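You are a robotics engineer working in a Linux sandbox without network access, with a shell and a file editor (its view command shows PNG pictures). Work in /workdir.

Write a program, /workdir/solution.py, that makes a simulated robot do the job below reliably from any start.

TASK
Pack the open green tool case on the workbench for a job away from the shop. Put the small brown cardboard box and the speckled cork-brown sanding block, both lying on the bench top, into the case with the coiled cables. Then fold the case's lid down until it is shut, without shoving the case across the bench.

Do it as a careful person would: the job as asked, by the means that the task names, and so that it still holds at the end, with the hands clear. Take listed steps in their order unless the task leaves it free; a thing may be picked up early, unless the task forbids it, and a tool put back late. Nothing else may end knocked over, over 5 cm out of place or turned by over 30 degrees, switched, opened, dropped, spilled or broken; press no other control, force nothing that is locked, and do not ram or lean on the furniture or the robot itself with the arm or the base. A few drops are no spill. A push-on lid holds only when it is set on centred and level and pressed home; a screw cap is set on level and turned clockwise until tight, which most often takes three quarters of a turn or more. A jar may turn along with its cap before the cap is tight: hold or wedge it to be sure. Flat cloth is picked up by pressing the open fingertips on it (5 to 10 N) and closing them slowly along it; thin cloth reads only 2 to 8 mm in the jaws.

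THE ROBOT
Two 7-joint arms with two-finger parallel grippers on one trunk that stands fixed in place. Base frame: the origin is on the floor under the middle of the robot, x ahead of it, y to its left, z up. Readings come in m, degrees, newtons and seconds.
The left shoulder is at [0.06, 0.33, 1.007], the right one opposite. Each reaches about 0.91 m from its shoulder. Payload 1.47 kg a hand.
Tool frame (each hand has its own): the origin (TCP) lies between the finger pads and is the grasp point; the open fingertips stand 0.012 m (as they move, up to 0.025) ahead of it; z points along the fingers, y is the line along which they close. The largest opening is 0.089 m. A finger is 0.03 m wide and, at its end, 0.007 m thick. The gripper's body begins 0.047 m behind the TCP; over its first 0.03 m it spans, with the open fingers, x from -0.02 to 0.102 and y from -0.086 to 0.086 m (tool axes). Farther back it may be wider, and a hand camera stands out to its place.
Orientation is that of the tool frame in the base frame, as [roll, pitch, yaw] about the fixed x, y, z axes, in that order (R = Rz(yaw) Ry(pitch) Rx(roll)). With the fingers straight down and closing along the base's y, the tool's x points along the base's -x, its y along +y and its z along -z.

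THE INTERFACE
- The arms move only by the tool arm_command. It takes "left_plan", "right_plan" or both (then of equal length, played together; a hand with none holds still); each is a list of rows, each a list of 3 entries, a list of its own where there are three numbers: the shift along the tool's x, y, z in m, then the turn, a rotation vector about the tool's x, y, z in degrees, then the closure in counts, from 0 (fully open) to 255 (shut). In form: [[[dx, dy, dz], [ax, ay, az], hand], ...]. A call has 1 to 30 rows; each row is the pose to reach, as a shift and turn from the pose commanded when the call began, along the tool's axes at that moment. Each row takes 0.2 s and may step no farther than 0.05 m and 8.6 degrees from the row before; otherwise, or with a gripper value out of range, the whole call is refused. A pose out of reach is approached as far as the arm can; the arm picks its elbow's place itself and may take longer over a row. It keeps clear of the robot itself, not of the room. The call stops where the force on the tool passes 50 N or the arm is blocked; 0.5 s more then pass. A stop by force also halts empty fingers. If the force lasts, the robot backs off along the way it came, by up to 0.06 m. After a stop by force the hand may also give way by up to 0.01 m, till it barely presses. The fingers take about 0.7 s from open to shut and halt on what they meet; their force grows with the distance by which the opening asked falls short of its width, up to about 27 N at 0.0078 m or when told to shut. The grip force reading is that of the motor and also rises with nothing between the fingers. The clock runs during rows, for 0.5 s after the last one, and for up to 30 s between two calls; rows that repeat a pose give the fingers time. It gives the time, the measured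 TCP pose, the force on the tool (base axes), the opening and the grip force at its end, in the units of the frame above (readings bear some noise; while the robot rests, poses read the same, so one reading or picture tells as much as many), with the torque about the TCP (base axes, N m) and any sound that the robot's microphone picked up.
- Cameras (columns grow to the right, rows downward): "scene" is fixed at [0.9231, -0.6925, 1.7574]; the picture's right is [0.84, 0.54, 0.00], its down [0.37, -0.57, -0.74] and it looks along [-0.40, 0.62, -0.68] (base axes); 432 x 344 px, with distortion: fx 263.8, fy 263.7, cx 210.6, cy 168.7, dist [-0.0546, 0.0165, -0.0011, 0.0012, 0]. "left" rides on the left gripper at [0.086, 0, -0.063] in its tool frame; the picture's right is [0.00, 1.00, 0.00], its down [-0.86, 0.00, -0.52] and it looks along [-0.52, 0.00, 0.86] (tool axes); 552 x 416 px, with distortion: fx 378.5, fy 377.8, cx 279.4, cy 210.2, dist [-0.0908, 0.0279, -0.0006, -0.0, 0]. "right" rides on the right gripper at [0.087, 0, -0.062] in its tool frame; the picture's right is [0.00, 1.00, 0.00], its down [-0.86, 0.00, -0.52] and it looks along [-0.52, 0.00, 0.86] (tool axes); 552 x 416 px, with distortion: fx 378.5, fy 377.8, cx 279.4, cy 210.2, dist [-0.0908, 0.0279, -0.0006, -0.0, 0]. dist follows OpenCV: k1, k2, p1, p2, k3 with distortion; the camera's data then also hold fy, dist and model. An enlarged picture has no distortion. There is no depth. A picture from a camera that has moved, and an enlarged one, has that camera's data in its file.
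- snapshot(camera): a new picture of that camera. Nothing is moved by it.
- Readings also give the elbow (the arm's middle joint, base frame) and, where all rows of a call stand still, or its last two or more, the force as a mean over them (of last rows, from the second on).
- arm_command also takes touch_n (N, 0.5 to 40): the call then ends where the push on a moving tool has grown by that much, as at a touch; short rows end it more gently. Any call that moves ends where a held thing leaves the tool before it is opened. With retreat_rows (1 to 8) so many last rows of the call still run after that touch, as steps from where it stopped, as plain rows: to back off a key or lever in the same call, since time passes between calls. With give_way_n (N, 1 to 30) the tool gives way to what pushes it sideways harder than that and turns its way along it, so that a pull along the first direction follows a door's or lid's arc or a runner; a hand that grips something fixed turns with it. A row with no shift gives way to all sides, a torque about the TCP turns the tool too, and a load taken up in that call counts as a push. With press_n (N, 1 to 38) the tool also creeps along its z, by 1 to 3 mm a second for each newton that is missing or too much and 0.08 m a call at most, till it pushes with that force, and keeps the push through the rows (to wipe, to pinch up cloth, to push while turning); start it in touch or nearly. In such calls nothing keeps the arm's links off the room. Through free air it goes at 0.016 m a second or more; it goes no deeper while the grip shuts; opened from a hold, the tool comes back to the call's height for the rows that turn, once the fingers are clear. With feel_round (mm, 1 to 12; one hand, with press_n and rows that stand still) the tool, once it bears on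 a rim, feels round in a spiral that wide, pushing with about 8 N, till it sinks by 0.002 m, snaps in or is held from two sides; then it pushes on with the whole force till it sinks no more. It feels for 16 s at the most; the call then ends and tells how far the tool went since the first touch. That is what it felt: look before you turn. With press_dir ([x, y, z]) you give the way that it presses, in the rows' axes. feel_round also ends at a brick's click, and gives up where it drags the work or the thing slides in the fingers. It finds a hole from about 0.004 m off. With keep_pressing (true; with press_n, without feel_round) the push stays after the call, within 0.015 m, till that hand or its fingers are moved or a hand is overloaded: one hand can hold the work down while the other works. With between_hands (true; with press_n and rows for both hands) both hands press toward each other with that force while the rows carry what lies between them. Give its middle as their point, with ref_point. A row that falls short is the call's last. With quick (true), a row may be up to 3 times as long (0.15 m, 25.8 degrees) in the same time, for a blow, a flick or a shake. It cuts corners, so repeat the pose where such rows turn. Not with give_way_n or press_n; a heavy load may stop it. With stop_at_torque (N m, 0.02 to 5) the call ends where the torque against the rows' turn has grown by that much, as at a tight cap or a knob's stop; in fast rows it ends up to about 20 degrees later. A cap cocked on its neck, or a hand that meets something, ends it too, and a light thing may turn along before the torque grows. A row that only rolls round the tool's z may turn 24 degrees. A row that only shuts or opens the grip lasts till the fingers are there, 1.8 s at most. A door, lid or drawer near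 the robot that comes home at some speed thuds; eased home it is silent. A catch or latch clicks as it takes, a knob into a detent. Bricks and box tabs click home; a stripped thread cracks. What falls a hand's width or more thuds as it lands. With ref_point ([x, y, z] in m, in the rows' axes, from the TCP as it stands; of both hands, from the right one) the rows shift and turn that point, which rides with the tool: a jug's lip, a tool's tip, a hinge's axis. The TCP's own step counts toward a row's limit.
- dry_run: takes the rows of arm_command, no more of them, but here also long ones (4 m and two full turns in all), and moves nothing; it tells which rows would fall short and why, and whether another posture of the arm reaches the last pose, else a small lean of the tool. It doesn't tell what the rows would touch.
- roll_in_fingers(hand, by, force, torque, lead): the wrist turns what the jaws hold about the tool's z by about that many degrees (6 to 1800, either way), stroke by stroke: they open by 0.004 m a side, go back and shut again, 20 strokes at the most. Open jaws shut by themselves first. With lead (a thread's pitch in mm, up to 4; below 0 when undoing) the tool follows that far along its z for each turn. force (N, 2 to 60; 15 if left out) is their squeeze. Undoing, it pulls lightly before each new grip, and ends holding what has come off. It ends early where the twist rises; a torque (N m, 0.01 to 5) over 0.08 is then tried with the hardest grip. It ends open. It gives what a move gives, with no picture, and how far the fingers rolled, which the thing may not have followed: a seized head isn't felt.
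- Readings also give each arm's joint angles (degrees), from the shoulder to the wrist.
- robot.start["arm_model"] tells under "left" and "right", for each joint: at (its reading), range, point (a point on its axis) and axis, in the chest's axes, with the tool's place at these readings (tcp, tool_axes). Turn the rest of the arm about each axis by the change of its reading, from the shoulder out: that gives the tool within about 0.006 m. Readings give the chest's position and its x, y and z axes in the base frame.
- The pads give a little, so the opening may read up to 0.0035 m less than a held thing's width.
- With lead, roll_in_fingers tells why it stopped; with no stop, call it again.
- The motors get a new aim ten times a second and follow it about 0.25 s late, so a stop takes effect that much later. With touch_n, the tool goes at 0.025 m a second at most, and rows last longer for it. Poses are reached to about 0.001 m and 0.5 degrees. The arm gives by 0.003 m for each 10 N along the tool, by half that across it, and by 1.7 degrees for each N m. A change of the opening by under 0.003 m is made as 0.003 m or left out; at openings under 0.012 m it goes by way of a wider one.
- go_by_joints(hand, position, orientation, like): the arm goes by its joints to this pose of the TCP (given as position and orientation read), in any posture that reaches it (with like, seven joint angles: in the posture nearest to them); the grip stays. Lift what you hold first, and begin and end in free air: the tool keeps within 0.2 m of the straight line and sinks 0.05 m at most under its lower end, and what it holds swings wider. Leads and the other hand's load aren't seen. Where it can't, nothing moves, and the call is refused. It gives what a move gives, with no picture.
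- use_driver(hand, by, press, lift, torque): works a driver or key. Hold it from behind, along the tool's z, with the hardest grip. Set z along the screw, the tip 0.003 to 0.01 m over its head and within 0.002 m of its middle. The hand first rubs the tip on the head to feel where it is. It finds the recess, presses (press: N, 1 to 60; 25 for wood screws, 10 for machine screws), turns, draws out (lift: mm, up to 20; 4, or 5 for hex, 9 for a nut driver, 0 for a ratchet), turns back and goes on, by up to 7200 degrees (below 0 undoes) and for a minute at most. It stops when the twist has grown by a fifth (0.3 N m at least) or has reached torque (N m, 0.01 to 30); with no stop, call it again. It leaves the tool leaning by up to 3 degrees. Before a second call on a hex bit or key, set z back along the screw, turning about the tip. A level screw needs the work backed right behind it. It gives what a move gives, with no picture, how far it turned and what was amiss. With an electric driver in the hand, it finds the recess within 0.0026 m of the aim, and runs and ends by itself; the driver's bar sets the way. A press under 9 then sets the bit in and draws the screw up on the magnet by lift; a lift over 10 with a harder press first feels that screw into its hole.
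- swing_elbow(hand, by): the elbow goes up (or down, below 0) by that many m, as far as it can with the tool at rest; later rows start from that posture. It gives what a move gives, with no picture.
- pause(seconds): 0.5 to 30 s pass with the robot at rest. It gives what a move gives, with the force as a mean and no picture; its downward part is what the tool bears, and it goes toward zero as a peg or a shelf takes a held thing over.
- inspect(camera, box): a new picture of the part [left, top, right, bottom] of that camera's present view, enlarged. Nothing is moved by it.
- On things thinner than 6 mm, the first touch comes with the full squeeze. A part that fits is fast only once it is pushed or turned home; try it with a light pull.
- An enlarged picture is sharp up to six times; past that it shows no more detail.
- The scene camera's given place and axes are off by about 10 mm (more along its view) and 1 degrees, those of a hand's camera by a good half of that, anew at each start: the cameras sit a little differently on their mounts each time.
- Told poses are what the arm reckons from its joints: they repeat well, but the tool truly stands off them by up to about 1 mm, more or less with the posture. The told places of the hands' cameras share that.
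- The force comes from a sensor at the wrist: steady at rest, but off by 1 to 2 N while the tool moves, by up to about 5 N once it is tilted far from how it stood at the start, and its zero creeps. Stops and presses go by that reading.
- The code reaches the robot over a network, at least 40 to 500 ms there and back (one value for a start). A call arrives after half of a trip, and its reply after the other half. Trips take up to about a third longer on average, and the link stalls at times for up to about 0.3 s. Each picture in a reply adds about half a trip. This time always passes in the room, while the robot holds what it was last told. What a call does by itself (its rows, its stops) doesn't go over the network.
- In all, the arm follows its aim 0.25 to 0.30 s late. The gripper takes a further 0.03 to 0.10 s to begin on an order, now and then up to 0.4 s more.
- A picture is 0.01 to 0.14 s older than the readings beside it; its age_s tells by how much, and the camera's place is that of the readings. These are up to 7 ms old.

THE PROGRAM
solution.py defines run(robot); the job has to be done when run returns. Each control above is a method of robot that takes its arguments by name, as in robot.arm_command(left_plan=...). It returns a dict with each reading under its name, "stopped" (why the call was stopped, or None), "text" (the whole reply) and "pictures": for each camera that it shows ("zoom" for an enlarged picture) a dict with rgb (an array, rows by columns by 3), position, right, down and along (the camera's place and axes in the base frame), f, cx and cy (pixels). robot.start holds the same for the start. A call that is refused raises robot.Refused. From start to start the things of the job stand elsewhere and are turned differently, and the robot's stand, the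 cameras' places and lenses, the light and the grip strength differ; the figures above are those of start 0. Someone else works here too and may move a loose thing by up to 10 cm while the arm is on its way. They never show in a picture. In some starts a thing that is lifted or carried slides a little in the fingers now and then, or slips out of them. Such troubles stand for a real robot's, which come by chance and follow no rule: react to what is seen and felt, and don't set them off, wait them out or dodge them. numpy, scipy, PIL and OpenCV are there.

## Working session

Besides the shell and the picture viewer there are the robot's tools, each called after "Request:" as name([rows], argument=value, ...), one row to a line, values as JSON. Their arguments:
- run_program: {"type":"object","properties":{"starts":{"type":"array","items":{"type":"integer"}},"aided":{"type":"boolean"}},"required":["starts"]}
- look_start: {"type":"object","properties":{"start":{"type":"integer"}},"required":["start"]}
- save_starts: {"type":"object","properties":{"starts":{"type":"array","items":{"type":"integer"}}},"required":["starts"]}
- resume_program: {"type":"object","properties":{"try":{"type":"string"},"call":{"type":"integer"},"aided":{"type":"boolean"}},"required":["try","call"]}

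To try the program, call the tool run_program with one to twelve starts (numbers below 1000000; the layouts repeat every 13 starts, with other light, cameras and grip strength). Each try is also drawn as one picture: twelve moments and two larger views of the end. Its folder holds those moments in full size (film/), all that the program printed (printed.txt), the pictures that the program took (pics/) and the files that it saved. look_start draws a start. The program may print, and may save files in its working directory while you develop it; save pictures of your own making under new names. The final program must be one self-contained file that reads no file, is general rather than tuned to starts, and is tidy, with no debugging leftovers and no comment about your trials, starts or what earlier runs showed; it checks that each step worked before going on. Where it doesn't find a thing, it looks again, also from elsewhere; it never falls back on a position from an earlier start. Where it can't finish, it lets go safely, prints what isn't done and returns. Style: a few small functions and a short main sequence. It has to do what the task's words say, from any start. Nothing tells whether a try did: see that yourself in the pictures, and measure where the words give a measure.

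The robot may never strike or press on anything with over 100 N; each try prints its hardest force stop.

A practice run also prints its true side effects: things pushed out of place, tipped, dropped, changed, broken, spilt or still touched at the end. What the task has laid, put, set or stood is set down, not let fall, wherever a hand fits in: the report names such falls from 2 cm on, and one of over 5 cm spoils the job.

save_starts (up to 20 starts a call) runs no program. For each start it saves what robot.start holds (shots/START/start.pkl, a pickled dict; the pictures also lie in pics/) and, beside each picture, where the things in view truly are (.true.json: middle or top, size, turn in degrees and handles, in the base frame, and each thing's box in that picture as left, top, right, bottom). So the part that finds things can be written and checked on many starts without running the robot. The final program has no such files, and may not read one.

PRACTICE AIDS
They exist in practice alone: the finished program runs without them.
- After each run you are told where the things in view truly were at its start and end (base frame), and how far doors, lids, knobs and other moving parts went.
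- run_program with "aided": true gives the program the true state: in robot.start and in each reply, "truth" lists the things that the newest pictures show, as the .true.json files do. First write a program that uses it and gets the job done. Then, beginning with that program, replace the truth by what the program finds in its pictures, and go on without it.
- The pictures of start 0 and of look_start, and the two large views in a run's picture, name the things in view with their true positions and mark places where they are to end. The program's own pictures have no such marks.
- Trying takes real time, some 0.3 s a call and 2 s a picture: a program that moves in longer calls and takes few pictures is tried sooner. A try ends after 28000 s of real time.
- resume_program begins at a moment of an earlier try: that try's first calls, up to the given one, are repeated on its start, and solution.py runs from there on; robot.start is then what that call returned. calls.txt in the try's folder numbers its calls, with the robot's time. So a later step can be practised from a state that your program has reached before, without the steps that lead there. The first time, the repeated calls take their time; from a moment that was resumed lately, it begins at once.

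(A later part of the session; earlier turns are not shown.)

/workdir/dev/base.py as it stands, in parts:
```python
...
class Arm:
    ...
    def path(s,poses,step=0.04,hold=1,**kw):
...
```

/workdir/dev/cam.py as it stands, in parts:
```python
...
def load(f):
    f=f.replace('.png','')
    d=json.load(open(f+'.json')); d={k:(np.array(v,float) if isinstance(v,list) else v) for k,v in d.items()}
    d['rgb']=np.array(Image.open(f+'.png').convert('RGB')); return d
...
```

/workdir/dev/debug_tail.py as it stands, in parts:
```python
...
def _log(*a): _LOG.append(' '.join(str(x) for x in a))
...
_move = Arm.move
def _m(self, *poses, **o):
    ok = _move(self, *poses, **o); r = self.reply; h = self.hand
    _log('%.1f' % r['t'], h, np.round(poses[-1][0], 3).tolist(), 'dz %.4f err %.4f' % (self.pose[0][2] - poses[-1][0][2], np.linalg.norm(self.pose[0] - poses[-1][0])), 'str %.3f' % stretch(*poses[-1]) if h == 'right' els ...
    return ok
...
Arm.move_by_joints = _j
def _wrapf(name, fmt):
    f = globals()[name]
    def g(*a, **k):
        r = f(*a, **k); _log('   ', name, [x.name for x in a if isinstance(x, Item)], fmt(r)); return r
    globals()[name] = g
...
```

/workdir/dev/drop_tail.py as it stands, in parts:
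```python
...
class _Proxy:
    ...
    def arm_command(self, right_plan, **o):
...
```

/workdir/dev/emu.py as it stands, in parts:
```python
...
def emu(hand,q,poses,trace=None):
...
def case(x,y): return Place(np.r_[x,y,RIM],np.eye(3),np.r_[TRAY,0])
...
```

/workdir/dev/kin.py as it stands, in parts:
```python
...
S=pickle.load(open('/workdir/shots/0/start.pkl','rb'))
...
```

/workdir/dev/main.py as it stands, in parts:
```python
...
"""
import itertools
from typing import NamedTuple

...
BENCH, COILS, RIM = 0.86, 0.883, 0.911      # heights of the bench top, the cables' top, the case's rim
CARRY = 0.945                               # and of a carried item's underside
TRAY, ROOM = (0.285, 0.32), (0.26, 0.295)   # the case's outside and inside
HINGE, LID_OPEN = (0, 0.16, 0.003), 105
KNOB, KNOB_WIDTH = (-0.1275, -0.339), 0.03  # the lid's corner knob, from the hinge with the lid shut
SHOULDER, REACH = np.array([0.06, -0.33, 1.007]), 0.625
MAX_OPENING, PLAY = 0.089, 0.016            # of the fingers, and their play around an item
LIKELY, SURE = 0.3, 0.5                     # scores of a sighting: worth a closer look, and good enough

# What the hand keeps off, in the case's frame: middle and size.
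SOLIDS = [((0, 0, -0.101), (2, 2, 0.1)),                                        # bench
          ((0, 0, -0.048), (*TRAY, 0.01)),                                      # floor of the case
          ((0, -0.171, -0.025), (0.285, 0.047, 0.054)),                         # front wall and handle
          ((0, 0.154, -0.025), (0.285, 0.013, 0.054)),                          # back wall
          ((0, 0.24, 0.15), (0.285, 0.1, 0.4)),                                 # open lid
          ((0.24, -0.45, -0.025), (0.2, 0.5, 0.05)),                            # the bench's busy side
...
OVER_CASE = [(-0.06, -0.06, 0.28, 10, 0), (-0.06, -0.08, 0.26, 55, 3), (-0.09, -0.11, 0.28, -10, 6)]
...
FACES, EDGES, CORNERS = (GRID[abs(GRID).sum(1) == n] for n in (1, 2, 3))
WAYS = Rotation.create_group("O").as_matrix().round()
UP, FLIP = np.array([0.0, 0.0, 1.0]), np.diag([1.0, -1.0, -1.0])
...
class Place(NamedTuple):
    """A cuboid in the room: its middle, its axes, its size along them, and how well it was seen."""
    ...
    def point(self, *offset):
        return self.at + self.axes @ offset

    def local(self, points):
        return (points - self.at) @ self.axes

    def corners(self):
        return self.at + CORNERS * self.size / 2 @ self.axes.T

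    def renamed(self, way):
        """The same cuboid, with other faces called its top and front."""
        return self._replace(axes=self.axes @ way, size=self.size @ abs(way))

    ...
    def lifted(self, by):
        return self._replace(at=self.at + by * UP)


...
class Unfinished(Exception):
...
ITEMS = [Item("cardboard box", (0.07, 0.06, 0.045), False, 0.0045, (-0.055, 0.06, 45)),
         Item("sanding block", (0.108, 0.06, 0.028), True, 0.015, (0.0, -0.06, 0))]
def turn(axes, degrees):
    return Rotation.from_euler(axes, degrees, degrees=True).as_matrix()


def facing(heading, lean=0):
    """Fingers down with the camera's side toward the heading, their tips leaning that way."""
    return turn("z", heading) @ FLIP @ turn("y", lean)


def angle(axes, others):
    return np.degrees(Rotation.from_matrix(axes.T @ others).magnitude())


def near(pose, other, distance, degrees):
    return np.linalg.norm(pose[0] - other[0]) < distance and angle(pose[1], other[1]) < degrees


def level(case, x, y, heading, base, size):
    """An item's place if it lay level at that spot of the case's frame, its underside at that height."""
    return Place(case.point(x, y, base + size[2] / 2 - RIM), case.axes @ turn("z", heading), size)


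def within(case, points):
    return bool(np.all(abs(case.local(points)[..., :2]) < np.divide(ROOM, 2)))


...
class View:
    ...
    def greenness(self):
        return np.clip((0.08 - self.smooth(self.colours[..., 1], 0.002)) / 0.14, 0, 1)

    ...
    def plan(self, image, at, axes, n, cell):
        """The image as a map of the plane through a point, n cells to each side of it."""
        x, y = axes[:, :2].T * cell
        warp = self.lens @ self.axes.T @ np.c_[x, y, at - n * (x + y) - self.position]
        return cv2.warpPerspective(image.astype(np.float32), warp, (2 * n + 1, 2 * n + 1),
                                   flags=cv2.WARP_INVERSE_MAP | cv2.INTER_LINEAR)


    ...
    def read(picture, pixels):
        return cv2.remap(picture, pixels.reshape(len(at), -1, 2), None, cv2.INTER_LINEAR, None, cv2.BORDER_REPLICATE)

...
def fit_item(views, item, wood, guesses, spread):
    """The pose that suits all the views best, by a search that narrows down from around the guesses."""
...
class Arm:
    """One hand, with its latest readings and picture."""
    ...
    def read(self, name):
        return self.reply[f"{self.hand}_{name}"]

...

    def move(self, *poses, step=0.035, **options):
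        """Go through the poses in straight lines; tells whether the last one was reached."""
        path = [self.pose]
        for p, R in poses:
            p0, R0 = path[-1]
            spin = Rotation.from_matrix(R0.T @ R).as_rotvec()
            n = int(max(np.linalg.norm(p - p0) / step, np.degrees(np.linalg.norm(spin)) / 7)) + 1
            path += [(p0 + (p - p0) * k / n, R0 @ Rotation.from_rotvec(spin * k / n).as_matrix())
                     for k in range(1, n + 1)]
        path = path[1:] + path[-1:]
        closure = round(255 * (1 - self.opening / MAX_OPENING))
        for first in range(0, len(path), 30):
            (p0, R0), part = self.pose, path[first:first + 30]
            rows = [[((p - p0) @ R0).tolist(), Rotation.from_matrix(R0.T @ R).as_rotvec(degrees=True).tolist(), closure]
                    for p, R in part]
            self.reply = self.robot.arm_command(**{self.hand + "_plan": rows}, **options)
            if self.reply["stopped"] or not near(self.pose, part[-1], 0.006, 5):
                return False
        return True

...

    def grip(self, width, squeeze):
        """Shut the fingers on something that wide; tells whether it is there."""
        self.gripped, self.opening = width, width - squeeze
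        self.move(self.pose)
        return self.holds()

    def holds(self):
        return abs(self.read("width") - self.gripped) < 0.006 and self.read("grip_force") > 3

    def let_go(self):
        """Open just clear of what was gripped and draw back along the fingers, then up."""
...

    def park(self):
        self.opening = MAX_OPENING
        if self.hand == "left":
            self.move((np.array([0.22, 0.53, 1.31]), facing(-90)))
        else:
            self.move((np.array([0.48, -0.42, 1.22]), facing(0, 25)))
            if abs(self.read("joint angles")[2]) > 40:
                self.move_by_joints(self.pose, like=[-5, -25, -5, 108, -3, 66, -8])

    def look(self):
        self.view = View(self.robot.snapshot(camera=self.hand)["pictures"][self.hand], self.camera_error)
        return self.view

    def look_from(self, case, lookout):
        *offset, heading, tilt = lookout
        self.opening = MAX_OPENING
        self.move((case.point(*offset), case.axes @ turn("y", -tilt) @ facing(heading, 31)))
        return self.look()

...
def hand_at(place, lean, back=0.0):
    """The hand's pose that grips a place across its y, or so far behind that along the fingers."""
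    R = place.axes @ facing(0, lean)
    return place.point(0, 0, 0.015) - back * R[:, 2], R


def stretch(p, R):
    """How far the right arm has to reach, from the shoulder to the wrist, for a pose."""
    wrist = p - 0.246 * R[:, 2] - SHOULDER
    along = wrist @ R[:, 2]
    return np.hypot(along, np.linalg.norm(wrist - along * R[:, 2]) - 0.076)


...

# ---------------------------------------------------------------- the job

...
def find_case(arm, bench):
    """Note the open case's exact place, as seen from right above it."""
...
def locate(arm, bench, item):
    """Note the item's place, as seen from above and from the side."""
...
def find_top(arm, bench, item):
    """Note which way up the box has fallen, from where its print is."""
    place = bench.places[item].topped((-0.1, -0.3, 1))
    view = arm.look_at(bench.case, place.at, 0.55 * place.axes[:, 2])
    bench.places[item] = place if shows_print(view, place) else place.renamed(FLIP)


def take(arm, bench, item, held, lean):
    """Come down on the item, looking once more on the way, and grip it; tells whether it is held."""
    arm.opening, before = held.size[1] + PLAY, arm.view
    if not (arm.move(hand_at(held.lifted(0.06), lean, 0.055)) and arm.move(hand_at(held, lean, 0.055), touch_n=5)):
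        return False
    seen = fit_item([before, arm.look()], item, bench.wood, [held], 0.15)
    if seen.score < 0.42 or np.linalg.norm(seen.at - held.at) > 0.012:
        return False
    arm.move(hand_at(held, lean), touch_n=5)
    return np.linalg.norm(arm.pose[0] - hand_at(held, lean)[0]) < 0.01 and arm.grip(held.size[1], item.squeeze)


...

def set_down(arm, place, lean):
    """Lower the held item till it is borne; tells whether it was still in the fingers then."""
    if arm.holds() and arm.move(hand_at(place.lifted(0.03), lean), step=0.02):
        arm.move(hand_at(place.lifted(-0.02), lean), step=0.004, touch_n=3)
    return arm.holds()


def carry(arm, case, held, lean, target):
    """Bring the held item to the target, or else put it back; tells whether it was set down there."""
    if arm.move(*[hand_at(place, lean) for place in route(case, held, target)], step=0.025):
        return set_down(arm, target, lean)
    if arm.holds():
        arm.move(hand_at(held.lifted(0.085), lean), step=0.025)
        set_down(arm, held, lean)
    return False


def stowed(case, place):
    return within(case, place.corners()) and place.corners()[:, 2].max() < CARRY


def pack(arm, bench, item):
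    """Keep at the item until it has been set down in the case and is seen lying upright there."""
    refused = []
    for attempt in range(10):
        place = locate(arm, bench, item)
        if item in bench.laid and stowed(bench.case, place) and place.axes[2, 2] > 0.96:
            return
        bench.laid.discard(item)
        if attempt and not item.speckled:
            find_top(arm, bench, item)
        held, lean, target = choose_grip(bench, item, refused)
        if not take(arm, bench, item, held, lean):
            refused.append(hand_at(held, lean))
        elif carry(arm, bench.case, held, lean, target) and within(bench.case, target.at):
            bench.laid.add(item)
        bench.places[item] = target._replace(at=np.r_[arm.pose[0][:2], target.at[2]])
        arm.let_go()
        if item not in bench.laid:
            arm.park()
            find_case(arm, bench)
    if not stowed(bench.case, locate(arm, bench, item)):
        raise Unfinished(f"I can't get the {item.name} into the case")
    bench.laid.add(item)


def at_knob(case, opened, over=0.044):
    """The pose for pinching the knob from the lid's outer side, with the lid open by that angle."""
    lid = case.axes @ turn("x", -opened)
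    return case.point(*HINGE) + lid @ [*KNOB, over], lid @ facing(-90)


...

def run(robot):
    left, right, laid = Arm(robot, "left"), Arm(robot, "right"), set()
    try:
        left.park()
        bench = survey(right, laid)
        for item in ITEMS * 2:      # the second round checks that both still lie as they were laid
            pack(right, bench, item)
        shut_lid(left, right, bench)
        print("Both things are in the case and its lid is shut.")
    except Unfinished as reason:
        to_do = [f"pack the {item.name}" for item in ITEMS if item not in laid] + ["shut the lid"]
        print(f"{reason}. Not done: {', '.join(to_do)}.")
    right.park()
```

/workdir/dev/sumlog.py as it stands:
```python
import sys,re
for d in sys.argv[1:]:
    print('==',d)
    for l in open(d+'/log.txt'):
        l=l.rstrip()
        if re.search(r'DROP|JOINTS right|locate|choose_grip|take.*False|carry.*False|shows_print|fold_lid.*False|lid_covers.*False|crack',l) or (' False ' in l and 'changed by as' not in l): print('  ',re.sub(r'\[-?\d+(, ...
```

View /workdir/start0/pics/000_scene.png

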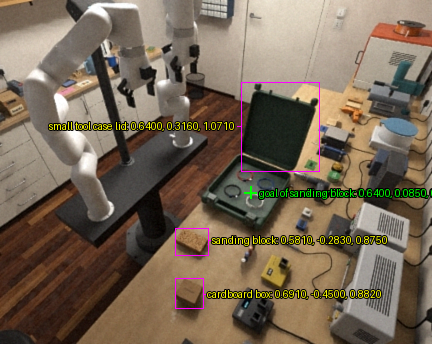

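```bash
cd /workdir && cat > /tmp/l.py <<'E'
import sys; sys.path.insert(0,'/workdir/dev')
from emu import *
starts=[[42.6, 9.1, 6.5, 38.9, -1.4, 132.0, -132.0],[51.2, -14.8, -8.5, 66.8, -2.8, 127.8, -138.7],[32.9, -7.2, 6.9, 59.6, 1.1, 127.5, -139.6]]
A=np.array
cands={
 'low':[(A([0.36,0.2,1.2]),facing(180)),(A([0.36,0.70,1.2]),facing(-100))],
 'lean':[(A([0.36,0.2,1.3]),facing(180,20)),(A([0.33,0.6,1.3]),facing(-130,20))],
 'lean2':[(A([0.36,0.2,1.3]),facing(180,30)),(A([0.33,0.55,1.3]),facing(-130,35))],
 'lean3':[(A([0.33,0.33,1.28]),facing(180,40)),(A([0.33,0.55,1.28]),facing(-120,45))],
 'one':[(A([0.33,0.55,1.28]),facing(-135,40))],
 'one2':[(A([0.36,0.52,1.28]),facing(-160,40))],
}
for name,W in cands.items():
    print(name)
    for q0 in starts[:2]:
        tr=[]; qp=emu('left',q0,W,tr); print(' park',qp,'err %.0f'%max(t[7] for t in tr))
        for c in (case(0.59,0.135),case(0.69,0.035)):
            tr=[]; qk=emu('left',qp,[at_knob(c,105,0.11),at_knob(c,105)],tr); qe=emu('left',qk,[at_knob(c,a) for a in range(102,-1,-3)],tr)
            tr=np.array(tr); print('    knob',qk,'end',qe,'maxabs',abs(tr).max(0),'minj2 %.0f'%tr[:,1].min())
E
python /tmp/l.py
```

```text
low
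 park [  -2.   11.  -58.   70.   10.  104. -158.] err 0
    knob [ -51.   17.    7.   99.   83.  136. -112.] end [ -5.  25.  57.  98. -23.  69. -32.] maxabs [ 57.  47.  69. 106.  83. 152. 160.   9.] minj2 -17
    knob [ -16.   21.  -16.   95.   97.  127. -110.] end [ 45.  56.  -5.  34.   4.  90. -48.] maxabs [ 45.  56.  58.  95.  98. 149. 159.   0.] minj2 5
 park [   9.   18.  -79.   70.   19.  106. -164.] err 0
    knob [ -46.   17.   -0.   99.   84.  137. -112.] end [ -1.  23.  52.  98. -19.  68. -34.] maxabs [ 56.  47.  75. 107.  84. 153. 165.  10.] minj2 -16
    knob [ -10.   21.  -23.   95.   99.  129. -109.] end [ 47.  56. -12.  34.  10.  90. -49.] maxabs [ 47.  56.  75.  95. 101. 150. 164.   0.] minj2 5
lean
 park [ -35.   21.  -44.   29.   15.  153. -175.] err 81
    knob [ -55.   17.   11.   99.   82.  135. -112.] end [ -6.  27.  60.  98. -24.  70. -31.] maxabs [ 62.  40.  80. 106.  82. 170. 170.  24.] minj2 -18
    knob [ -36.   20.    8.   95.   90.  120. -110.] end [ 39.  56.  13.  34. -11.  90. -44.] maxabs [ 55.  56.  38.  95.  90. 166. 169.  13.] minj2 5
 park [ -35.   22.  -48.   28.   16.  154. -175.] err 92
    knob [ -50.   17.    5.   99.   83.  136. -112.] end [ -4.  25.  56.  98. -22.  69. -32.] maxabs [ 62.  38.  65. 106.  83. 168. 170.  20.] minj2 -16
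    knob [ -32.   20.    4.   95.   92.  121. -110.] end [ 40.  56.  10.  34.  -9.  90. -44.] maxabs [ 55.  56.  41.  95.  92. 166. 169.  12.] minj2 5
lean2
 park [ -52.   39.   36.    9.    1.  168. -142.] err 103
    knob [ 24. 113.  98.  -3. 104. 151.  29.] end [-101. -106.   39.   93.  111.  139.  -86.] maxabs [175. 116. 132. 139. 175. 178. 171. 624.] minj2 -116
    knob [ 31.  98.  75.  -3.  72. 145. -17.] end [-150.  -81.  -51.   30. -121.  117.  -34.] maxabs [175. 116. 175. 181. 175. 178. 175. 823.] minj2 -116
 park [ -44.   28.  -10.   19.   18.  167. -169.] err 111
    knob [ -54.   17.   10.   99.   82.  135. -112.] end [ -6.  26.  59.  98. -24.  70. -31.] maxabs [ 57.  34.  75. 106.  82. 168. 162.   3.] minj2 -17
    knob [ -35.   20.    8.   95.   91.  120. -110.] end [ 39.  56.  13.  34. -11.  90. -44.] maxabs [ 49.  56.  24.  95.  91. 167. 160.   1.] minj2 5
lean3
 park [ -74.   29.   55.   42.   12.  155. -126.] err 36
    knob [ -87.   24.   51.  100.   73.  123. -109.] end [-80. -73.  75.  93.  72. 103. -87.] maxabs [ 90.  73.  75. 105.  81. 154. 122.   0.] minj2 -73
    knob [ -71.   30.   55.   95.   75.  104. -108.] end [ 34.  59.  31.  33. -26.  92. -40.] maxabs [ 74.  59.  62.  95.  75. 154. 121.   0.] minj2 10
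 park [ -59.   33.   19.   24.   15.  164. -145.] err 76
    knob [ -63.   17.   21.   99.   80.  133. -111.] end [-79. -41. 102.  96.  41.  77. -73.] maxabs [ 79.  41. 102. 106.  80. 165. 137.   0.] minj2 -41
    knob [ -49.   22.   24.   95.   86.  116. -110.] end [ 36.  57.  22.  34. -18.  91. -42.] maxabs [ 60.  57.  39.  95.  86. 163. 138.   0.] minj2 6
one
 park [ -57.   64.  -12.   -3.   28.  178. -175.] err 175
    knob [175. -51.  90. 115. 161. 178. -73.] end [ 175. -116.  -10.  131.  175.  178.  -35.] maxabs [ 175.  118.  175.  181.  175.  178.  175. 1024.] minj2 -116
    knob [ 141.  -20. -168.   95.   89.  119. -110.] end [ 175.  -60. -107.   55.  -56.   94.  -25.] maxabs [175. 118. 175. 181. 175. 178. 154. 820.] minj2 -116
 park [ -37.   30.  -23.   22.   12.  168. -175.] err 62
    knob [ -52.   17.    8.   99.   83.  136. -112.] end [ -5.  26.  58.  98. -23.  69. -31.] maxabs [ 56.  39.  71. 106.  83. 172. 166.   6.] minj2 -17
    knob [ -36.   20.    8.   95.   90.  120. -110.] end [ 39.  56.  13.  34. -11.  90. -44.] maxabs [ 49.  56.  25.  95.  90. 170. 163.   3.] minj2 5
one2
 park [ -26.   21.   12.   37.   -3.  159. -175.] err 107
    knob [ -80.   21.   41.  100.   76.  127. -110.] end [-78. -64.  82.  94.  64.  95. -85.] maxabs [ 80.  64.  82. 105.  77. 173. 171.  13.] minj2 -64
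    knob [ -80.   40.   72.   96.   65.   94. -105.] end [ 33.  59.  33.  33. -28.  93. -39.] maxabs [ 80.  59.  78.  96.  65. 168. 169.  18.] minj2 15
 park [ -23.   18.   -2.   48.  -16.  154. -175.] err 47
    knob [ -93.   27.   60.  100.   70.  119. -108.] end [-82. -80.  70.  93.  78. 109. -89.] maxabs [102.  80.  70. 105.  85. 172. 174.  18.] minj2 -80
    knob [ -70.   29.   54.   95.   76.  105. -108.] end [ 34.  59.  31.  33. -26.  92. -40.] maxabs [ 70.  59.  61.  95.  76. 176. 173.  34.] minj2 9
```

```bash
cd /workdir && cat > /tmp/l.py <<'E'
import sys,itertools; sys.path.insert(0,'/workdir/dev')
from emu import *
starts=[[42.6, 9.1, 6.5, 38.9, -1.4, 132.0, -132.0],[51.2, -14.8, -8.5, 66.8, -2.8, 127.8, -138.7]]
A=np.array
lo,hi=np.array(S['arm_model']['left']['range']).T
def margin(tr): tr=np.array(tr); return int(min((tr[:,:7]-lo).min(),(hi-tr[:,:7]).min())), int(tr[:,7].max())
for x,y,z,h in itertools.product((0.30,0.38),(0.62,0.72),(1.25,),(-120,-90,-60)):
    W=[(A([x,y,z]),facing(h))]; out=[]
    for q0 in starts:
        tr=[]; qp=emu('left',q0,W,tr); m=[margin(tr)]
        for c in (case(0.59,0.135),case(0.69,0.035),case(0.69,0.135)):
            tr=[]; qk=emu('left',qp,[at_knob(c,105,0.11),at_knob(c,105)],tr); qe=emu('left',qk,[at_knob(c,a) for a in range(102,-1,-3)],tr); m.append(margin(tr))
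        print((x,y,z,h),qp[:4],qk[:4],qe[:4],m)
E
python /tmp/l.py
```

```text
(0.3, 0.62, 1.25, -120) [ 20. -18. -52.  78.] [-50.  32.  17.  79.] [19. 34. 25. 74.] [(18, 0), (0, 0), (3, 0), (0, 25)]
(0.3, 0.62, 1.25, -120) [ 39. -28. -57.  77.] [175. -75. -87.  -3.] [ 175. -108. -175.   -3.] [(28, 0), (27, 0), (0, 210), (0, 379)]
(0.3, 0.62, 1.25, -90) [ 12. -15. -48.  78.] [-22.  33. -24.  79.] [ 46.  33. -13.  74.] [(43, 0), (21, 0), (31, 0), (25, 0)]
(0.3, 0.62, 1.25, -90) [ 29. -22. -55.  78.] [  99.  -57. -101.   81.] [ 175.  -43. -124.   74.] [(37, 0), (47, 0), (0, 210), (0, 65)]
(0.3, 0.62, 1.25, -60) [  5. -14. -43.  78.] [-21.  33. -25.  79.] [ 47.  33. -15.  74.] [(44, 0), (23, 0), (36, 0), (32, 0)]
(0.3, 0.62, 1.25, -60) [ 18. -17. -51.  78.] [-18.  34. -30.  79.] [ 53.  34. -23.  74.] [(38, 0), (21, 0), (35, 0), (30, 0)]
(0.3, 0.72, 1.25, -120) [-14.  16. -62.  56.] [ -6.  40. -50.  81.] [ 79.  62. -84.  70.] [(0, 0), (0, 102), (0, 1059), (0, 290)]
(0.3, 0.72, 1.25, -120) [ 70. -27. -91.  55.] [ 98. -81. -78.  84.] [ 175.  -45. -121.   74.] [(15, 0), (0, 630), (0, 210), (0, 197)]
(0.3, 0.72, 1.25, -90) [-10.  19. -71.  56.] [-4. 76. 91. -3.] [  36.  109. -175.   75.] [(14, 0), (10, 30), (14, 10), (0, 701)]
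(0.3, 0.72, 1.25, -90) [  71.  -22. -102.   55.] [174. -72. -82.  -3.] [ 175. -107. -164.   -3.] [(36, 0), (0, 1098), (0, 446), (0, 362)]
(0.3, 0.72, 1.25, -60) [-12.  17. -66.  56.] [-48.  32.  14.  79.] [21. 34. 23. 74.] [(43, 0), (28, 0), (35, 0), (17, 11)]
(0.3, 0.72, 1.25, -60) [  72.  -20. -107.   56.] [ 98. -60. -99.  82.] [ 175.  -44. -123.   74.] [(38, 3), (38, 0), (0, 210), (0, 65)]
(0.38, 0.62, 1.25, -120) [  7.   5. -54.  65.] [-81.  56.  77.  81.] [ 7. 40. 45. 73.] [(9, 0), (3, 33), (7, 16), (0, 163)]
(0.38, 0.62, 1.25, -120) [ 27.  13. -85.  65.] [  5.  53. -72.  84.] [  62.  100. -143.   71.] [(2, 0), (0, 942), (1, 20), (0, 129)]
(0.38, 0.62, 1.25, -90) [  3.   4. -49.  65.] [-56.  34.  27.  79.] [16. 35. 31. 74.] [(40, 0), (27, 0), (34, 0), (6, 21)]
(0.38, 0.62, 1.25, -90) [ 20.   7. -71.  65.] [-46.  32.  11.  79.] [22. 34. 21. 74.] [(37, 0), (25, 0), (32, 0), (7, 22)]
(0.38, 0.62, 1.25, -60) [ -1.   4. -45.  65.] [-29.  32. -13.  79.] [37. 32. -0. 74.] [(44, 0), (27, 0), (37, 0), (37, 0)]
(0.38, 0.62, 1.25, -60) [ 13.   5. -61.  65.] [-25.  33. -20.  79.] [42. 32. -8. 74.] [(38, 0), (25, 0), (36, 0), (35, 0)]
(0.38, 0.72, 1.25, -120) [-39.  33. -42.  22.] [-174.  -57.  105.   84.] [-123. -103.   28.   72.] [(0, 2), (0, 633), (0, 759), (0, 858)]
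(0.38, 0.72, 1.25, -120) [ 115.  -35. -123.   23.] [-175.  -66.  -75.   -3.] [52. 74. 81. -3.] [(7, 2), (0, 123), (0, 438), (0, 1340)]
(0.38, 0.72, 1.25, -90) [-38.  34. -49.  23.] [-83.  69.  91.  83.] [ 6. 41. 48. 73.] [(21, 2), (0, 117), (0, 148), (0, 264)]
(0.38, 0.72, 1.25, -90) [-35.  35. -60.  23.] [  6.  56. -74.  84.] [  58.  102. -150.   72.] [(14, 2), (0, 200), (0, 109), (0, 276)]
(0.38, 0.72, 1.25, -60) [-38.  34. -47.  23.] [-58.  34.  30.  79.] [15. 36. 33. 74.] [(25, 2), (0, 37), (0, 864), (13, 96)]
(0.38, 0.72, 1.25, -60) [-36.  35. -58.  23.] [-4. 77. 91. -3.] [ 175. -116. -175.   -3.] [(25, 2), (11, 30), (0, 974), (0, 816)]
```

```bash
cd /workdir && cat > /tmp/l.py <<'E'
import sys,itertools; sys.path.insert(0,'/workdir/dev')
from emu import *
starts=[[42.6, 9.1, 6.5, 38.9, -1.4, 132.0, -132.0],[51.2, -14.8, -8.5, 66.8, -2.8, 127.8, -138.7]]
A=np.array
lo,hi=np.array(S['arm_model']['left']['range']).T
def margin(tr): tr=np.array(tr); return int(min((tr[:,:7]-lo).min(),(hi-tr[:,:7]).min())) if tr[:,7].max()<3 else -int(tr[:,7].max())
for x,y,z,h in itertools.product((0.38,0.42),(0.56,0.62),(1.25,),(-65,-45,-25)):
    W=[(A([x,y,z]),facing(h))]; out=[]
    for q0 in starts:
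        tr=[]; qp=emu('left',q0,W,tr); m=[margin(tr)]; m2=[]
        for c in (case(0.59,0.135),case(0.59,0.035),case(0.69,0.035),case(0.69,0.135)):
            tr=[]; qk=emu('left',qp,[at_knob(c,105,0.11),at_knob(c,105)],tr); qe=emu('left',qk,[at_knob(c,a) for a in range(102,-1,-3)]+[at_knob(c,0,0.13)]+W,tr); m.append(margin(tr))
            tr=[]; emu('left',qe,[at_knob(c,0,0.11),at_knob(c,0)],tr); m2.append(margin(tr))
        print((x,y,z,h),qp[:4],qk[:4],qe[:4],m,m2)
E
time python /tmp/l.py
```

```text
(0.38, 0.56, 1.25, -65) [  5.  -7. -36.  75.] [-26.  33. -19.  79.] [ 16.  -8. -45.  75.] [44, 25, 35, -35, 36] [68, 67, -137, 65]
(0.38, 0.56, 1.25, -65) [ 18.  -8. -46.  75.] [-21.  33. -25.  79.] [ 28. -10. -53.  75.] [38, 23, 32, -70, 34] [68, 67, -134, 65]
(0.38, 0.56, 1.25, -45) [  2.  -7. -33.  75.] [-25.  33. -20.  79.] [ 17.  -8. -46.  75.] [44, 25, 35, -35, 36] [68, 67, -137, 65]
(0.38, 0.56, 1.25, -45) [ 13.  -8. -42.  75.] [-21.  34. -26.  79.] [ 28. -10. -53.  75.] [38, 23, 32, -66, 34] [68, 67, -132, 65]
(0.38, 0.56, 1.25, -25) [ -0.  -6. -31.  75.] [-24.  33. -21.  79.] [ 19.  -8. -47.  75.] [45, 24, 34, -38, 35] [68, 67, -136, 65]
(0.38, 0.56, 1.25, -25) [  9.  -7. -39.  75.] [-20.  34. -27.  79.] [ 29. -10. -54.  75.] [38, 22, 31, -147, 33] [68, 67, -155, 65]
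(0.38, 0.62, 1.25, -65) [  0.   4. -46.  65.] [-30.  32. -13.  79.] [ -0.   4. -46.  65.] [44, 27, 37, -38, 36] [67, 67, -72, 65]
(0.38, 0.62, 1.25, -65) [ 14.   6. -62.  65.] [-25.  33. -19.  79.] [  8.   5. -55.  65.] [38, 25, 34, -44, 34] [67, 67, -78, 65]
(0.38, 0.62, 1.25, -45) [ -2.   4. -43.  65.] [-28.  32. -14.  79.] [  2.   4. -48.  65.] [44, 27, 37, -37, 37] [67, 67, -72, 65]
(0.38, 0.62, 1.25, -45) [  9.   5. -57.  65.] [-24.  33. -21.  79.] [ 10.   5. -57.  65.] [38, 25, 34, -149, 35] [67, 67, -177, 65]
(0.38, 0.62, 1.25, -25) [ -5.   4. -41.  65.] [-28.  32. -16.  79.] [  3.   4. -49.  65.] [44, 27, 36, -148, 37] [67, 67, -172, 65]
(0.38, 0.62, 1.25, -25) [  5.   4. -52.  65.] [-24.  33. -22.  79.] [ 10.   5. -58.  65.] [38, 25, 34, -149, 35] [67, 67, -173, 65]
(0.42, 0.56, 1.25, -65) [  3.   2. -37.  67.] [-30.  32. -13.  79.] [  3.   2. -37.  67.] [44, 27, 37, -145, 38] [68, 67, -166, 65]
(0.42, 0.56, 1.25, -65) [ 15.   3. -51.  67.] [-25.  33. -19.  79.] [ 11.   2. -46.  67.] [38, 25, 34, -38, 36] [68, 67, -38, 65]
(0.42, 0.56, 1.25, -45) [  1.   2. -35.  67.] [-28.  32. -14.  79.] [  5.   2. -39.  67.] [44, 27, 36, -38, 37] [68, 67, -36, 65]
(0.42, 0.56, 1.25, -45) [ 12.   3. -47.  67.] [-24.  33. -21.  79.] [ 13.   3. -48.  67.] [38, 24, 34, -145, 35] [68, 67, -163, 65]
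(0.42, 0.56, 1.25, -25) [ -1.   2. -33.  67.] [-27.  32. -16.  79.] [  7.   2. -42.  67.] [44, 26, 36, -145, 37] [68, 67, -157, 65]
(0.42, 0.56, 1.25, -25) [  9.   2. -43.  67.] [-23.  33. -22.  79.] [ 15.   3. -50.  67.] [38, 24, 33, -145, 35] [68, 67, -158, 65]
(0.42, 0.62, 1.25, -65) [ -6.  14. -45.  55.] [-47.  32.  12.  79.] [-27.  11. -16.  55.] [43, 29, 38, -201, 23] [64, 64, -178, 63]
(0.42, 0.62, 1.25, -65) [  3.  17. -61.  54.] [-42.  32.   5.  79.] [-22.  11. -22.  55.] [37, 27, 36, -147, 23] [64, 64, -178, 63]
(0.42, 0.62, 1.25, -45) [ -7.  13. -43.  55.] [-33.  32.  -8.  79.] [-11.  13. -37.  55.] [44, 29, 38, -147, 39] [64, 64, -177, 63]
(0.42, 0.62, 1.25, -45) [  1.  16. -57.  54.] [-28.  32. -15.  79.] [ -6.  14. -45.  55.] [38, 26, 36, -147, 37] [64, 64, -177, 63]
(0.42, 0.62, 1.25, -25) [ -8.  13. -41.  55.] [-31.  32. -11.  79.] [ -9.  13. -40.  55.] [44, 28, 37, -147, 39] [64, 64, -176, 63]
(0.42, 0.62, 1.25, -25) [ -1.  15. -53.  55.] [-27.  32. -17.  79.] [ -4.  14. -48.  55.] [38, 26, 35, -34, 36] [64, 64, -36, 63]
real	0m19.244s
user	0m19.154s
sys	0m0.059s
```

```bash
cd /workdir && python - <<'E'
import json,glob
for s in range(13):
    d=json.load(open(sorted(glob.glob(f'/workdir/shots/{s}/pics/*scene*.true.json'))[0])); d={t['name']:t for t in (d if isinstance(d,list) else d.get('things',d))}
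    print(s,d['small tool case']['top'][:2],d['cardboard box']['centre'][:2],d['cardboard box']['yaw'],d['sanding block']['centre'][:2],d['sanding block']['yaw'])
E
cat > /tmp/l.py <<'E'
import sys,itertools; sys.path.insert(0,'/workdir/dev')
from emu import *
starts=[[42.6, 9.1, 6.5, 38.9, -1.4, 132.0, -132.0],[51.2, -14.8, -8.5, 66.8, -2.8, 127.8, -138.7]]
A=np.array
lo,hi=np.array(S['arm_model']['left']['range']).T
def margin(tr): tr=np.array(tr); return int(min((tr[:,:7]-lo).min(),(hi-tr[:,:7]).min())) if tr[:,7].max()<3 else -int(tr[:,7].max())
for lean in (0,10,15,20):
  def K(c,a,back=0):
    p,R=at_knob(c,a); R=R@turn('y',lean); return p-back*R[:,2],R
  for x,y,z,h in [(0.40,0.60,1.25,-50),(0.38,0.62,1.25,-50)]:
    W=[(A([x,y,z]),facing(h))]; out=[]
    for q0 in starts:
        tr=[]; qp=emu('left',q0,W,tr); m=[margin(tr)]; m2=[]
        for c in (case(0.59,0.135),case(0.59,0.035),case(0.69,0.035),case(0.69,0.085),case(0.69,0.135)):
            tr=[]; qk=emu('left',qp,[K(c,105,0.07),K(c,105)],tr); qe=emu('left',qk,[K(c,a) for a in range(102,-1,-3)]+[K(c,0,0.05),(K(c,0,0.05)[0]+0.04*UP,K(c,0)[1])]+W,tr); m.append(margin(tr))
            tr=[]; emu('left',qe,[K(c,0,0.07),K(c,0)],tr); m2.append(margin(tr))
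        print(lean,(x,y,z,h),qp[:4],qk[:4],qe[:4],m,m2)
E
python /tmp/l.py
```

```text
0 [0.64, 0.085] [0.691, -0.45] -171.0 [0.581, -0.283] -175.0
1 [0.59, 0.035] [0.509, -0.327] 97.0 [0.622, -0.442] -121.0
2 [0.69, 0.085] [0.592, -0.301] 80.0 [0.721, -0.21] 27.0
3 [0.64, 0.085] [0.601, -0.196] -170.0 [0.659, -0.341] 91.0
4 [0.64, 0.085] [0.574, -0.186] 29.0 [0.63, -0.474] 33.0
5 [0.59, 0.085] [0.614, -0.393] 127.0 [0.66, -0.208] 59.0
6 [0.64, 0.085] [0.585, -0.33] 122.0 [0.684, -0.372] -84.0
7 [0.64, 0.035] [0.685, -0.436] -29.0 [0.533, -0.43] 103.0
8 [0.64, 0.035] [0.683, -0.293] 90.0 [0.747, -0.433] -149.0
9 [0.59, 0.135] [0.672, -0.335] 137.0 [0.487, -0.169] -89.0
10 [0.59, 0.085] [0.607, -0.406] -178.0 [0.551, -0.213] -60.0
11 [0.64, 0.135] [0.594, -0.144] 117.0 [0.656, -0.399] 18.0
12 [0.64, 0.085] [0.681, -0.231] -173.0 [0.577, -0.388] -59.0
0 (0.4, 0.6, 1.25, -50) [ -1.   4. -41.  65.] [-29.  32. -13.  79.] [  0.   4. -42.  65.] [44, 27, 36, -145, 29, 38] [67, 66, -170, 44, 64]
0 (0.4, 0.6, 1.25, -50) [ 10.   5. -54.  64.] [-25.  33. -19.  79.] [  8.   5. -51.  64.] [38, 25, 34, -43, 29, 36] [67, 66, -63, 44, 64]
0 (0.38, 0.62, 1.25, -50) [ -2.   4. -44.  65.] [-29.  32. -14.  79.] [  1.   4. -47.  65.] [44, 27, 36, -146, 29, 37] [67, 66, -174, 44, 64]
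0 (0.38, 0.62, 1.25, -50) [ 10.   5. -58.  65.] [-25.  33. -20.  79.] [  9.   5. -56.  65.] [38, 24, 34, -147, 29, 35] [67, 66, -175, 44, 64]
10 (0.4, 0.6, 1.25, -50) [ -1.   4. -41.  65.] [-29.  32. -11.  85.] [ -3.   4. -39.  65.] [44, 25, 33, 40, 37, 36] [67, 67, 51, 67, 67]
10 (0.4, 0.6, 1.25, -50) [ 10.   5. -54.  64.] [-25.  33. -17.  86.] [  4.   5. -47.  65.] [38, 23, 30, 37, 35, 34] [67, 67, 51, 67, 67]
10 (0.38, 0.62, 1.25, -50) [ -2.   4. -44.  65.] [-29.  32. -12.  85.] [ -3.   4. -43.  65.] [44, 25, 33, 39, 37, 36] [67, 67, 51, 67, 67]
10 (0.38, 0.62, 1.25, -50) [ 10.   5. -58.  65.] [-25.  33. -18.  86.] [  5.   4. -51.  65.] [38, 22, 30, 37, 35, 34] [67, 67, 51, 67, 67]
15 (0.4, 0.6, 1.25, -50) [ -1.   4. -41.  65.] [-29.  32. -10.  89.] [ -5.   4. -37.  65.] [44, 24, 31, 38, 36, 35] [67, 67, 63, 67, 67]
15 (0.4, 0.6, 1.25, -50) [ 10.   5. -54.  64.] [-25.  33. -16.  89.] [  2.   5. -45.  65.] [38, 22, 29, 36, 34, 33] [67, 67, 63, 67, 67]
15 (0.38, 0.62, 1.25, -50) [ -2.   4. -44.  65.] [-29.  32. -11.  89.] [ -4.   4. -41.  65.] [44, 24, 31, 38, 36, 35] [66, 67, 63, 67, 67]
15 (0.38, 0.62, 1.25, -50) [ 10.   5. -58.  65.] [-24.  33. -16.  89.] [  3.   4. -49.  65.] [38, 21, 28, 35, 33, 33] [66, 67, 63, 67, 67]
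20 (0.4, 0.6, 1.25, -50) [ -1.   4. -41.  65.] [-29.  32.  -9.  92.] [ -6.   4. -35.  65.] [44, 23, 29, 37, 35, 34] [65, 67, 67, 67, 67]
20 (0.4, 0.6, 1.25, -50) [ 10.   5. -54.  64.] [-25.  33. -14.  92.] [  1.   5. -43.  65.] [38, 20, 27, 34, 33, 32] [65, 67, 67, 67, 67]
20 (0.38, 0.62, 1.25, -50) [ -2.   4. -44.  65.] [-29.  32.  -9.  92.] [ -6.   4. -39.  65.] [44, 23, 29, 36, 35, 34] [64, 66, 67, 67, 67]
20 (0.38, 0.62, 1.25, -50) [ 10.   5. -58.  65.] [-24.  33. -15.  92.] [  1.   4. -47.  65.] [38, 20, 26, 34, 32, 32] [63, 66, 67, 67, 67]
```

```bash
cd /workdir && cp dev/main.py dev/main_v2.py && python - <<'E'
s=open('dev/main.py').read()
def rep(old,new):
    global s
    assert s.count(old)==1,(s.count(old),old)
    s=s.replace(old,new)
def between(a,b,new):
    global s
    i=s.index(a); j=s.index(b,i); s=s[:i]+new+s[j:]

rep('''KNOB, KNOB_WIDTH = (-0.1275, -0.339), 0.03  # the lid's corner knob, from the hinge with the lid shut
''','''KNOB = (-0.1275, -0.339, 0.045)             # the lid's corner knob, from the hinge with the lid shut
KNOB_WIDTH = 0.03
''')
rep("LIKELY, SURE = 0.3, 0.5 ","LIKELY, SURE = 0.3, 0.55")
between('    def move(self, *poses','    def grip(self','''    def rows(self, poses):
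        (p0, R0), closure = self.pose, round(255 * (1 - self.opening / MAX_OPENING))
        return {f"{self.hand}_plan": [[((p - p0) @ R0).tolist(), np.degrees(spin(R0, R)).tolist(), closure]
                                      for p, R in poses]}

    def reaches(self, poses):
        try:
            return "every row is in reach" in self.robot.dry_run(**self.rows(poses))["text"]
        except self.robot.Refused:
            return False

    def move(self, *poses, step=0.035, **options):
        """Go through the poses in straight lines; tells whether the last one was reached."""
        path = [self.pose]
        for p, R in poses:
            p0, R0 = path[-1]
            n = int(max(np.linalg.norm(p - p0) / step, angle(R0, R) / 7)) + 1
            path += [(p0 + (p - p0) * k / n, R0 @ Rotation.from_rotvec(spin(R0, R) * k / n).as_matrix())
                     for k in range(1, n + 1)]
        path = path[1:] + path[-1:]
        while path:
            part, path = path[:30], path[30:]
            self.reply = self.robot.arm_command(**self.rows(part), **options)
            if self.reply["stopped"] or not near(self.pose, part[-1], 0.006, 1.5):
                return False
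        return True

''')
rep('''def angle(axes, others):
    return np.degrees(Rotation.from_matrix(axes.T @ others).magnitude())
''','''def spin(axes, others):
    return Rotation.from_matrix(axes.T @ others).as_rotvec()


def angle(axes, others):
    return np.degrees(np.linalg.norm(spin(axes, others)))
''')
between('    def park(self):','    def look(self):','''    def park(self):
        """Go clear of the bench and, if the elbow has strayed, bring it back over the arm."""
        self.opening = MAX_OPENING
        self.move(PARKED[self.hand])
        if self.hand == "right" and abs(self.read("joint angles")[2]) > 40:
            with contextlib.suppress(self.robot.Refused):
                self.reply = self.robot.go_by_joints(hand=self.hand, position=self.read("position"),
                                                     orientation=self.read("orientation"), like=EASY_POSTURE)

''')
rep("self.move(PARKED[self.hand])","self.move((np.array(PARKED[self.hand][0]), facing(*PARKED[self.hand][1:])))")
rep("import itertools\n","import contextlib\nimport itertools\n")
rep('''# What the hand keeps off''','''# Where a hand waits: position, heading and lean. And the right arm's joints there.
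PARKED = {"left": ((0.39, 0.61, 1.25), -50, 0), "right": ((0.48, -0.42, 1.22), 0, 25)}
EASY_POSTURE = [-5, -25, -5, 108, -3, 66, -8]

# What the hand keeps off''')

between('def stretch(p, R):','# ---------------------------------------------------------------- the job','''def approach(held, lean):
    return [hand_at(held.lifted(0.06), lean, 0.055), hand_at(held, lean, 0.055), hand_at(held, lean)]


def route(case, held, lean, target):
    """The hand's way from lifting an item to over its target, crossing the wall with the fingers' line along it."""
    places = [held, target]
    if within(case, target.at) and not within(case, held.at):
        places[1:1] = [level(case, 0, y, 90, BENCH, held.size) for y in (max(case.local(held.at)[1], -0.27), -0.1)]
    return [hand_at(place.lifted(max(CARRY - place.corners()[:, 2].min(), 0.04)), lean) for place in places]


def overreach(p, R):
    """How much farther than it easily can the right arm has to stretch for a pose."""
    wrist = p - 0.246 * R[:, 2] - SHOULDER
    along = wrist @ R[:, 2]
    return max(np.hypot(along, np.linalg.norm(wrist - along * R[:, 2]) - 0.076) - REACH, 0)


def crowding(place, lean, solids):
    """How much closer than it should the hand comes to something when it grips at a place."""
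    p, R = hand_at(place, lean)
    half = (place.size[1] + PLAY) / 2
    fingers = [(x, side * (half + y), z) for x in (-0.015, 0, 0.015) for side in (-1, 1)
               for y, z in ((0, 0.02), (0.007, 0.02), (0.012, 0), (0.025, -0.025))]
    body = list(itertools.product(np.linspace(-0.02, 0.11, 7), np.linspace(-0.086, 0.086, 9), [-0.043]))
    points = p + np.r_[fingers, body, CORNERS * (0.04, 0.04, 0.05) - (0, 0, 0.15)] @ R.T
    return max(0.003 - min(np.max(abs(solid.local(points)) - solid.size / 2, axis=1).min() for solid in solids), 0)


def grips(bench, item, failed):
    """Each way to hold the item and lay it down, with its cost: upright in the case, or else on the bench."""
    case, others = bench.case, [bench.places[other] for other in ITEMS if other != item]
    solids = others + [Place(case.point(*at), case.axes, np.array(size)) for at, size in SOLIDS]
    aside = next((-0.02, y, 90) for y in np.arange(-0.32, -0.6, -0.02)
                 if all(np.linalg.norm(case.local(other.at)[:2] - (-0.02, y)) > 0.125 for other in others))
    for way, lean in itertools.product(WAYS, range(-25, 70, 5)):
        held = bench.places[item].renamed(way)
        pose = hand_at(held, lean)
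        if held.size[1] + PLAY > MAX_OPENING or pose[1][2, 2] > -0.35:
            continue
        awkward = angle(pose[1], facing(45, 20)) + 2 * abs(lean - 20) + abs(way[:, 1]) @ (60, 0, 300)
        awkward += 300 * sum(near(pose, other, 0.015, 22) for other in failed)
        for spot, base, detour in [(aside, BENCH, 150)] + [(item.spot, COILS, 0)] * int(way[2, 2] == 1):
            target = level(case, *spot, base, held.size)
            risk = 50000 * (crowding(held, lean, solids) + crowding(target, lean, solids))
            risk += 10000 * max(overreach(*pose) for pose in route(case, held, lean, target))
            toppled = target.axes @ way[2] @ (80, 0, -400)    # the top is best up, next best toward the robot
            yield awkward + detour + risk + toppled, held, lean, target


def choose_grip(arm, bench, item, failed):
    """The cheapest grip that the arm can carry through."""
    for _, held, lean, target in sorted(grips(bench, item, failed), key=lambda grip: grip[0])[:40]:
        if arm.reaches(approach(held, lean) + route(bench.case, held, lean, target) + approach(target, lean)[::-1]):
            return held, lean, target
    raise Unfinished(f"I can't get hold of the {item.name}")


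''')
between('    arm.opening, before = held.size[1] + PLAY, arm.view','def set_down(','''    high, low, home = approach(held, lean)
    arm.opening, before = held.size[1] + PLAY, arm.view
    if not (arm.move(high) and arm.move(low, touch_n=5)):
        return False
    seen = fit_item([before, arm.look()], item, bench.wood, [held], 0.15)
    if seen.score < 0.42 or np.linalg.norm(seen.at - held.at) > 0.012:
        return False
    arm.move(home, touch_n=5)
    return near(arm.pose, home, 0.01, 5) and arm.grip(held.size[1], item.squeeze)


''')
rep("if arm.move(*[hand_at(place, lean) for place in route(case, held, target)], step=0.025):\n        return set_down(arm, target, lean)\n    if arm.holds():\n        arm.move(hand_at(held.lifted(0.085), lean), step=0.025)\n",
    "path = route(case, held, lean, target)\n    if arm.move(*path, step=0.025):\n        return set_down(arm, target, lean)\n    if arm.holds() and arm.move(path[0], step=0.025):\n")
between('    refused = []\n','        bench.places[item] = target._replace','''    failed = []
    for attempt in range(10):
        place = locate(arm, bench, item)
        if item in bench.laid and stowed(bench.case, place) and place.axes[2, 2] > 0.96:
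            return
        bench.laid.discard(item)
        if attempt and not item.speckled:
            find_top(arm, bench, item)
        held, lean, target = choose_grip(arm, bench, item, failed)
        taken = take(arm, bench, item, held, lean)
        if taken and carry(arm, bench.case, held, lean, target):
            if within(bench.case, target.at):
                bench.laid.add(item)
        elif arm.holds() or not taken:
            failed.append(hand_at(held, lean))
''')
between('def at_knob(case','def run(robot)','''def at_knob(case, opened, back=0.0):
    """The pose that pinches the knob of the lid open by that angle, or so far behind that along the fingers."""
    lid = case.axes @ turn("x", -opened)
    R = lid @ facing(-90, 10)
    return case.point(*HINGE) + lid @ KNOB - back * R[:, 2], R


def fold_lid(arm, case, opened):
    """Pinch the lid's knob, lead it round the hinge and ease it home; tells whether it came all the way."""
    arm.opening = 2 * KNOB_WIDTH
    if arm.move(at_knob(case, opened, 0.065)):
        arm.move(at_knob(case, opened), touch_n=4)
        if arm.grip(KNOB_WIDTH, 0.01) and arm.move(*[at_knob(case, by) for by in range(opened - 3, 3, -3)]):
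            arm.move(at_knob(case, -0.8), step=0.003, touch_n=4)
    home = arm.holds() and arm.pose[0][2] < at_knob(case, 0.8)[0][2]
    arm.let_go()
    arm.park()
    return home


def lid_covers(arm, case):
    view = arm.look_from(case, OVER_CASE[0])
    return view.plan(view.greenness(), case.point(0, 0, 0.04), case.axes, 50, 0.002).mean() > 0.9


def shut_lid(left, right, bench):
    """Keep at the lid until it has been felt to come home and is seen to cover the case."""
    covered = False
    for _ in range(3):
        if not covered:
            find_case(right, bench)
        right.park()
        home = fold_lid(left, bench.case, 0 if covered else LID_OPEN)
        covered = lid_covers(right, bench.case)
        if home and covered:
            return
    raise Unfinished("I can't get the lid all the way down")


''')
open('dev/main.py','w').write(s)
d=open('dev/debug_tail.py').read()
i=d.index('_mbj = '); j=d.index('def _wrapf'); d=d[:i]+'''_reaches = Arm.reaches
def _r(self, poses):
    ok = _reaches(self, poses); _log('    DRY', ok); return ok
Arm.reaches = _r
'''+d[j:]
d=d.replace("'str %.3f' % stretch(*poses[-1]) if h == 'right' else ''","'ang %.1f' % angle(self.pose[1], poses[-1][1])").replace("    ok = _move(self, *poses, **o); r = self.reply; h = self.hand\n","    ok = _move(self, *poses, **o); r = self.reply; h = self.hand; poses = poses or [self.pose]\n")
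open('dev/debug_tail.py','w').write(d)
E
sed -i "s/JOINTS right/DRY False/" dev/sumlog.py
cat > dev/lid_tail.py <<'E'


def _run(robot):
    left, right = Arm(robot, "left"), Arm(robot, "right")
    t = [t for t in robot.start["truth"] if t["name"] == "small tool case"][0]
    case = Place(np.r_[t["top"][:2], RIM], np.eye(3), np.r_[TRAY, 0])
    left.park(); right.park()
    fold_lid(left, case, LID_OPEN)
    fold_lid(left, case, 0)
E
cat dev/main.py dev/debug_tail.py dev/lid_tail.py > solution.py; python -c "import ast;ast.parse(open('solution.py').read())"; wc -l dev/main.py
```

```text
656 dev/main.py
```

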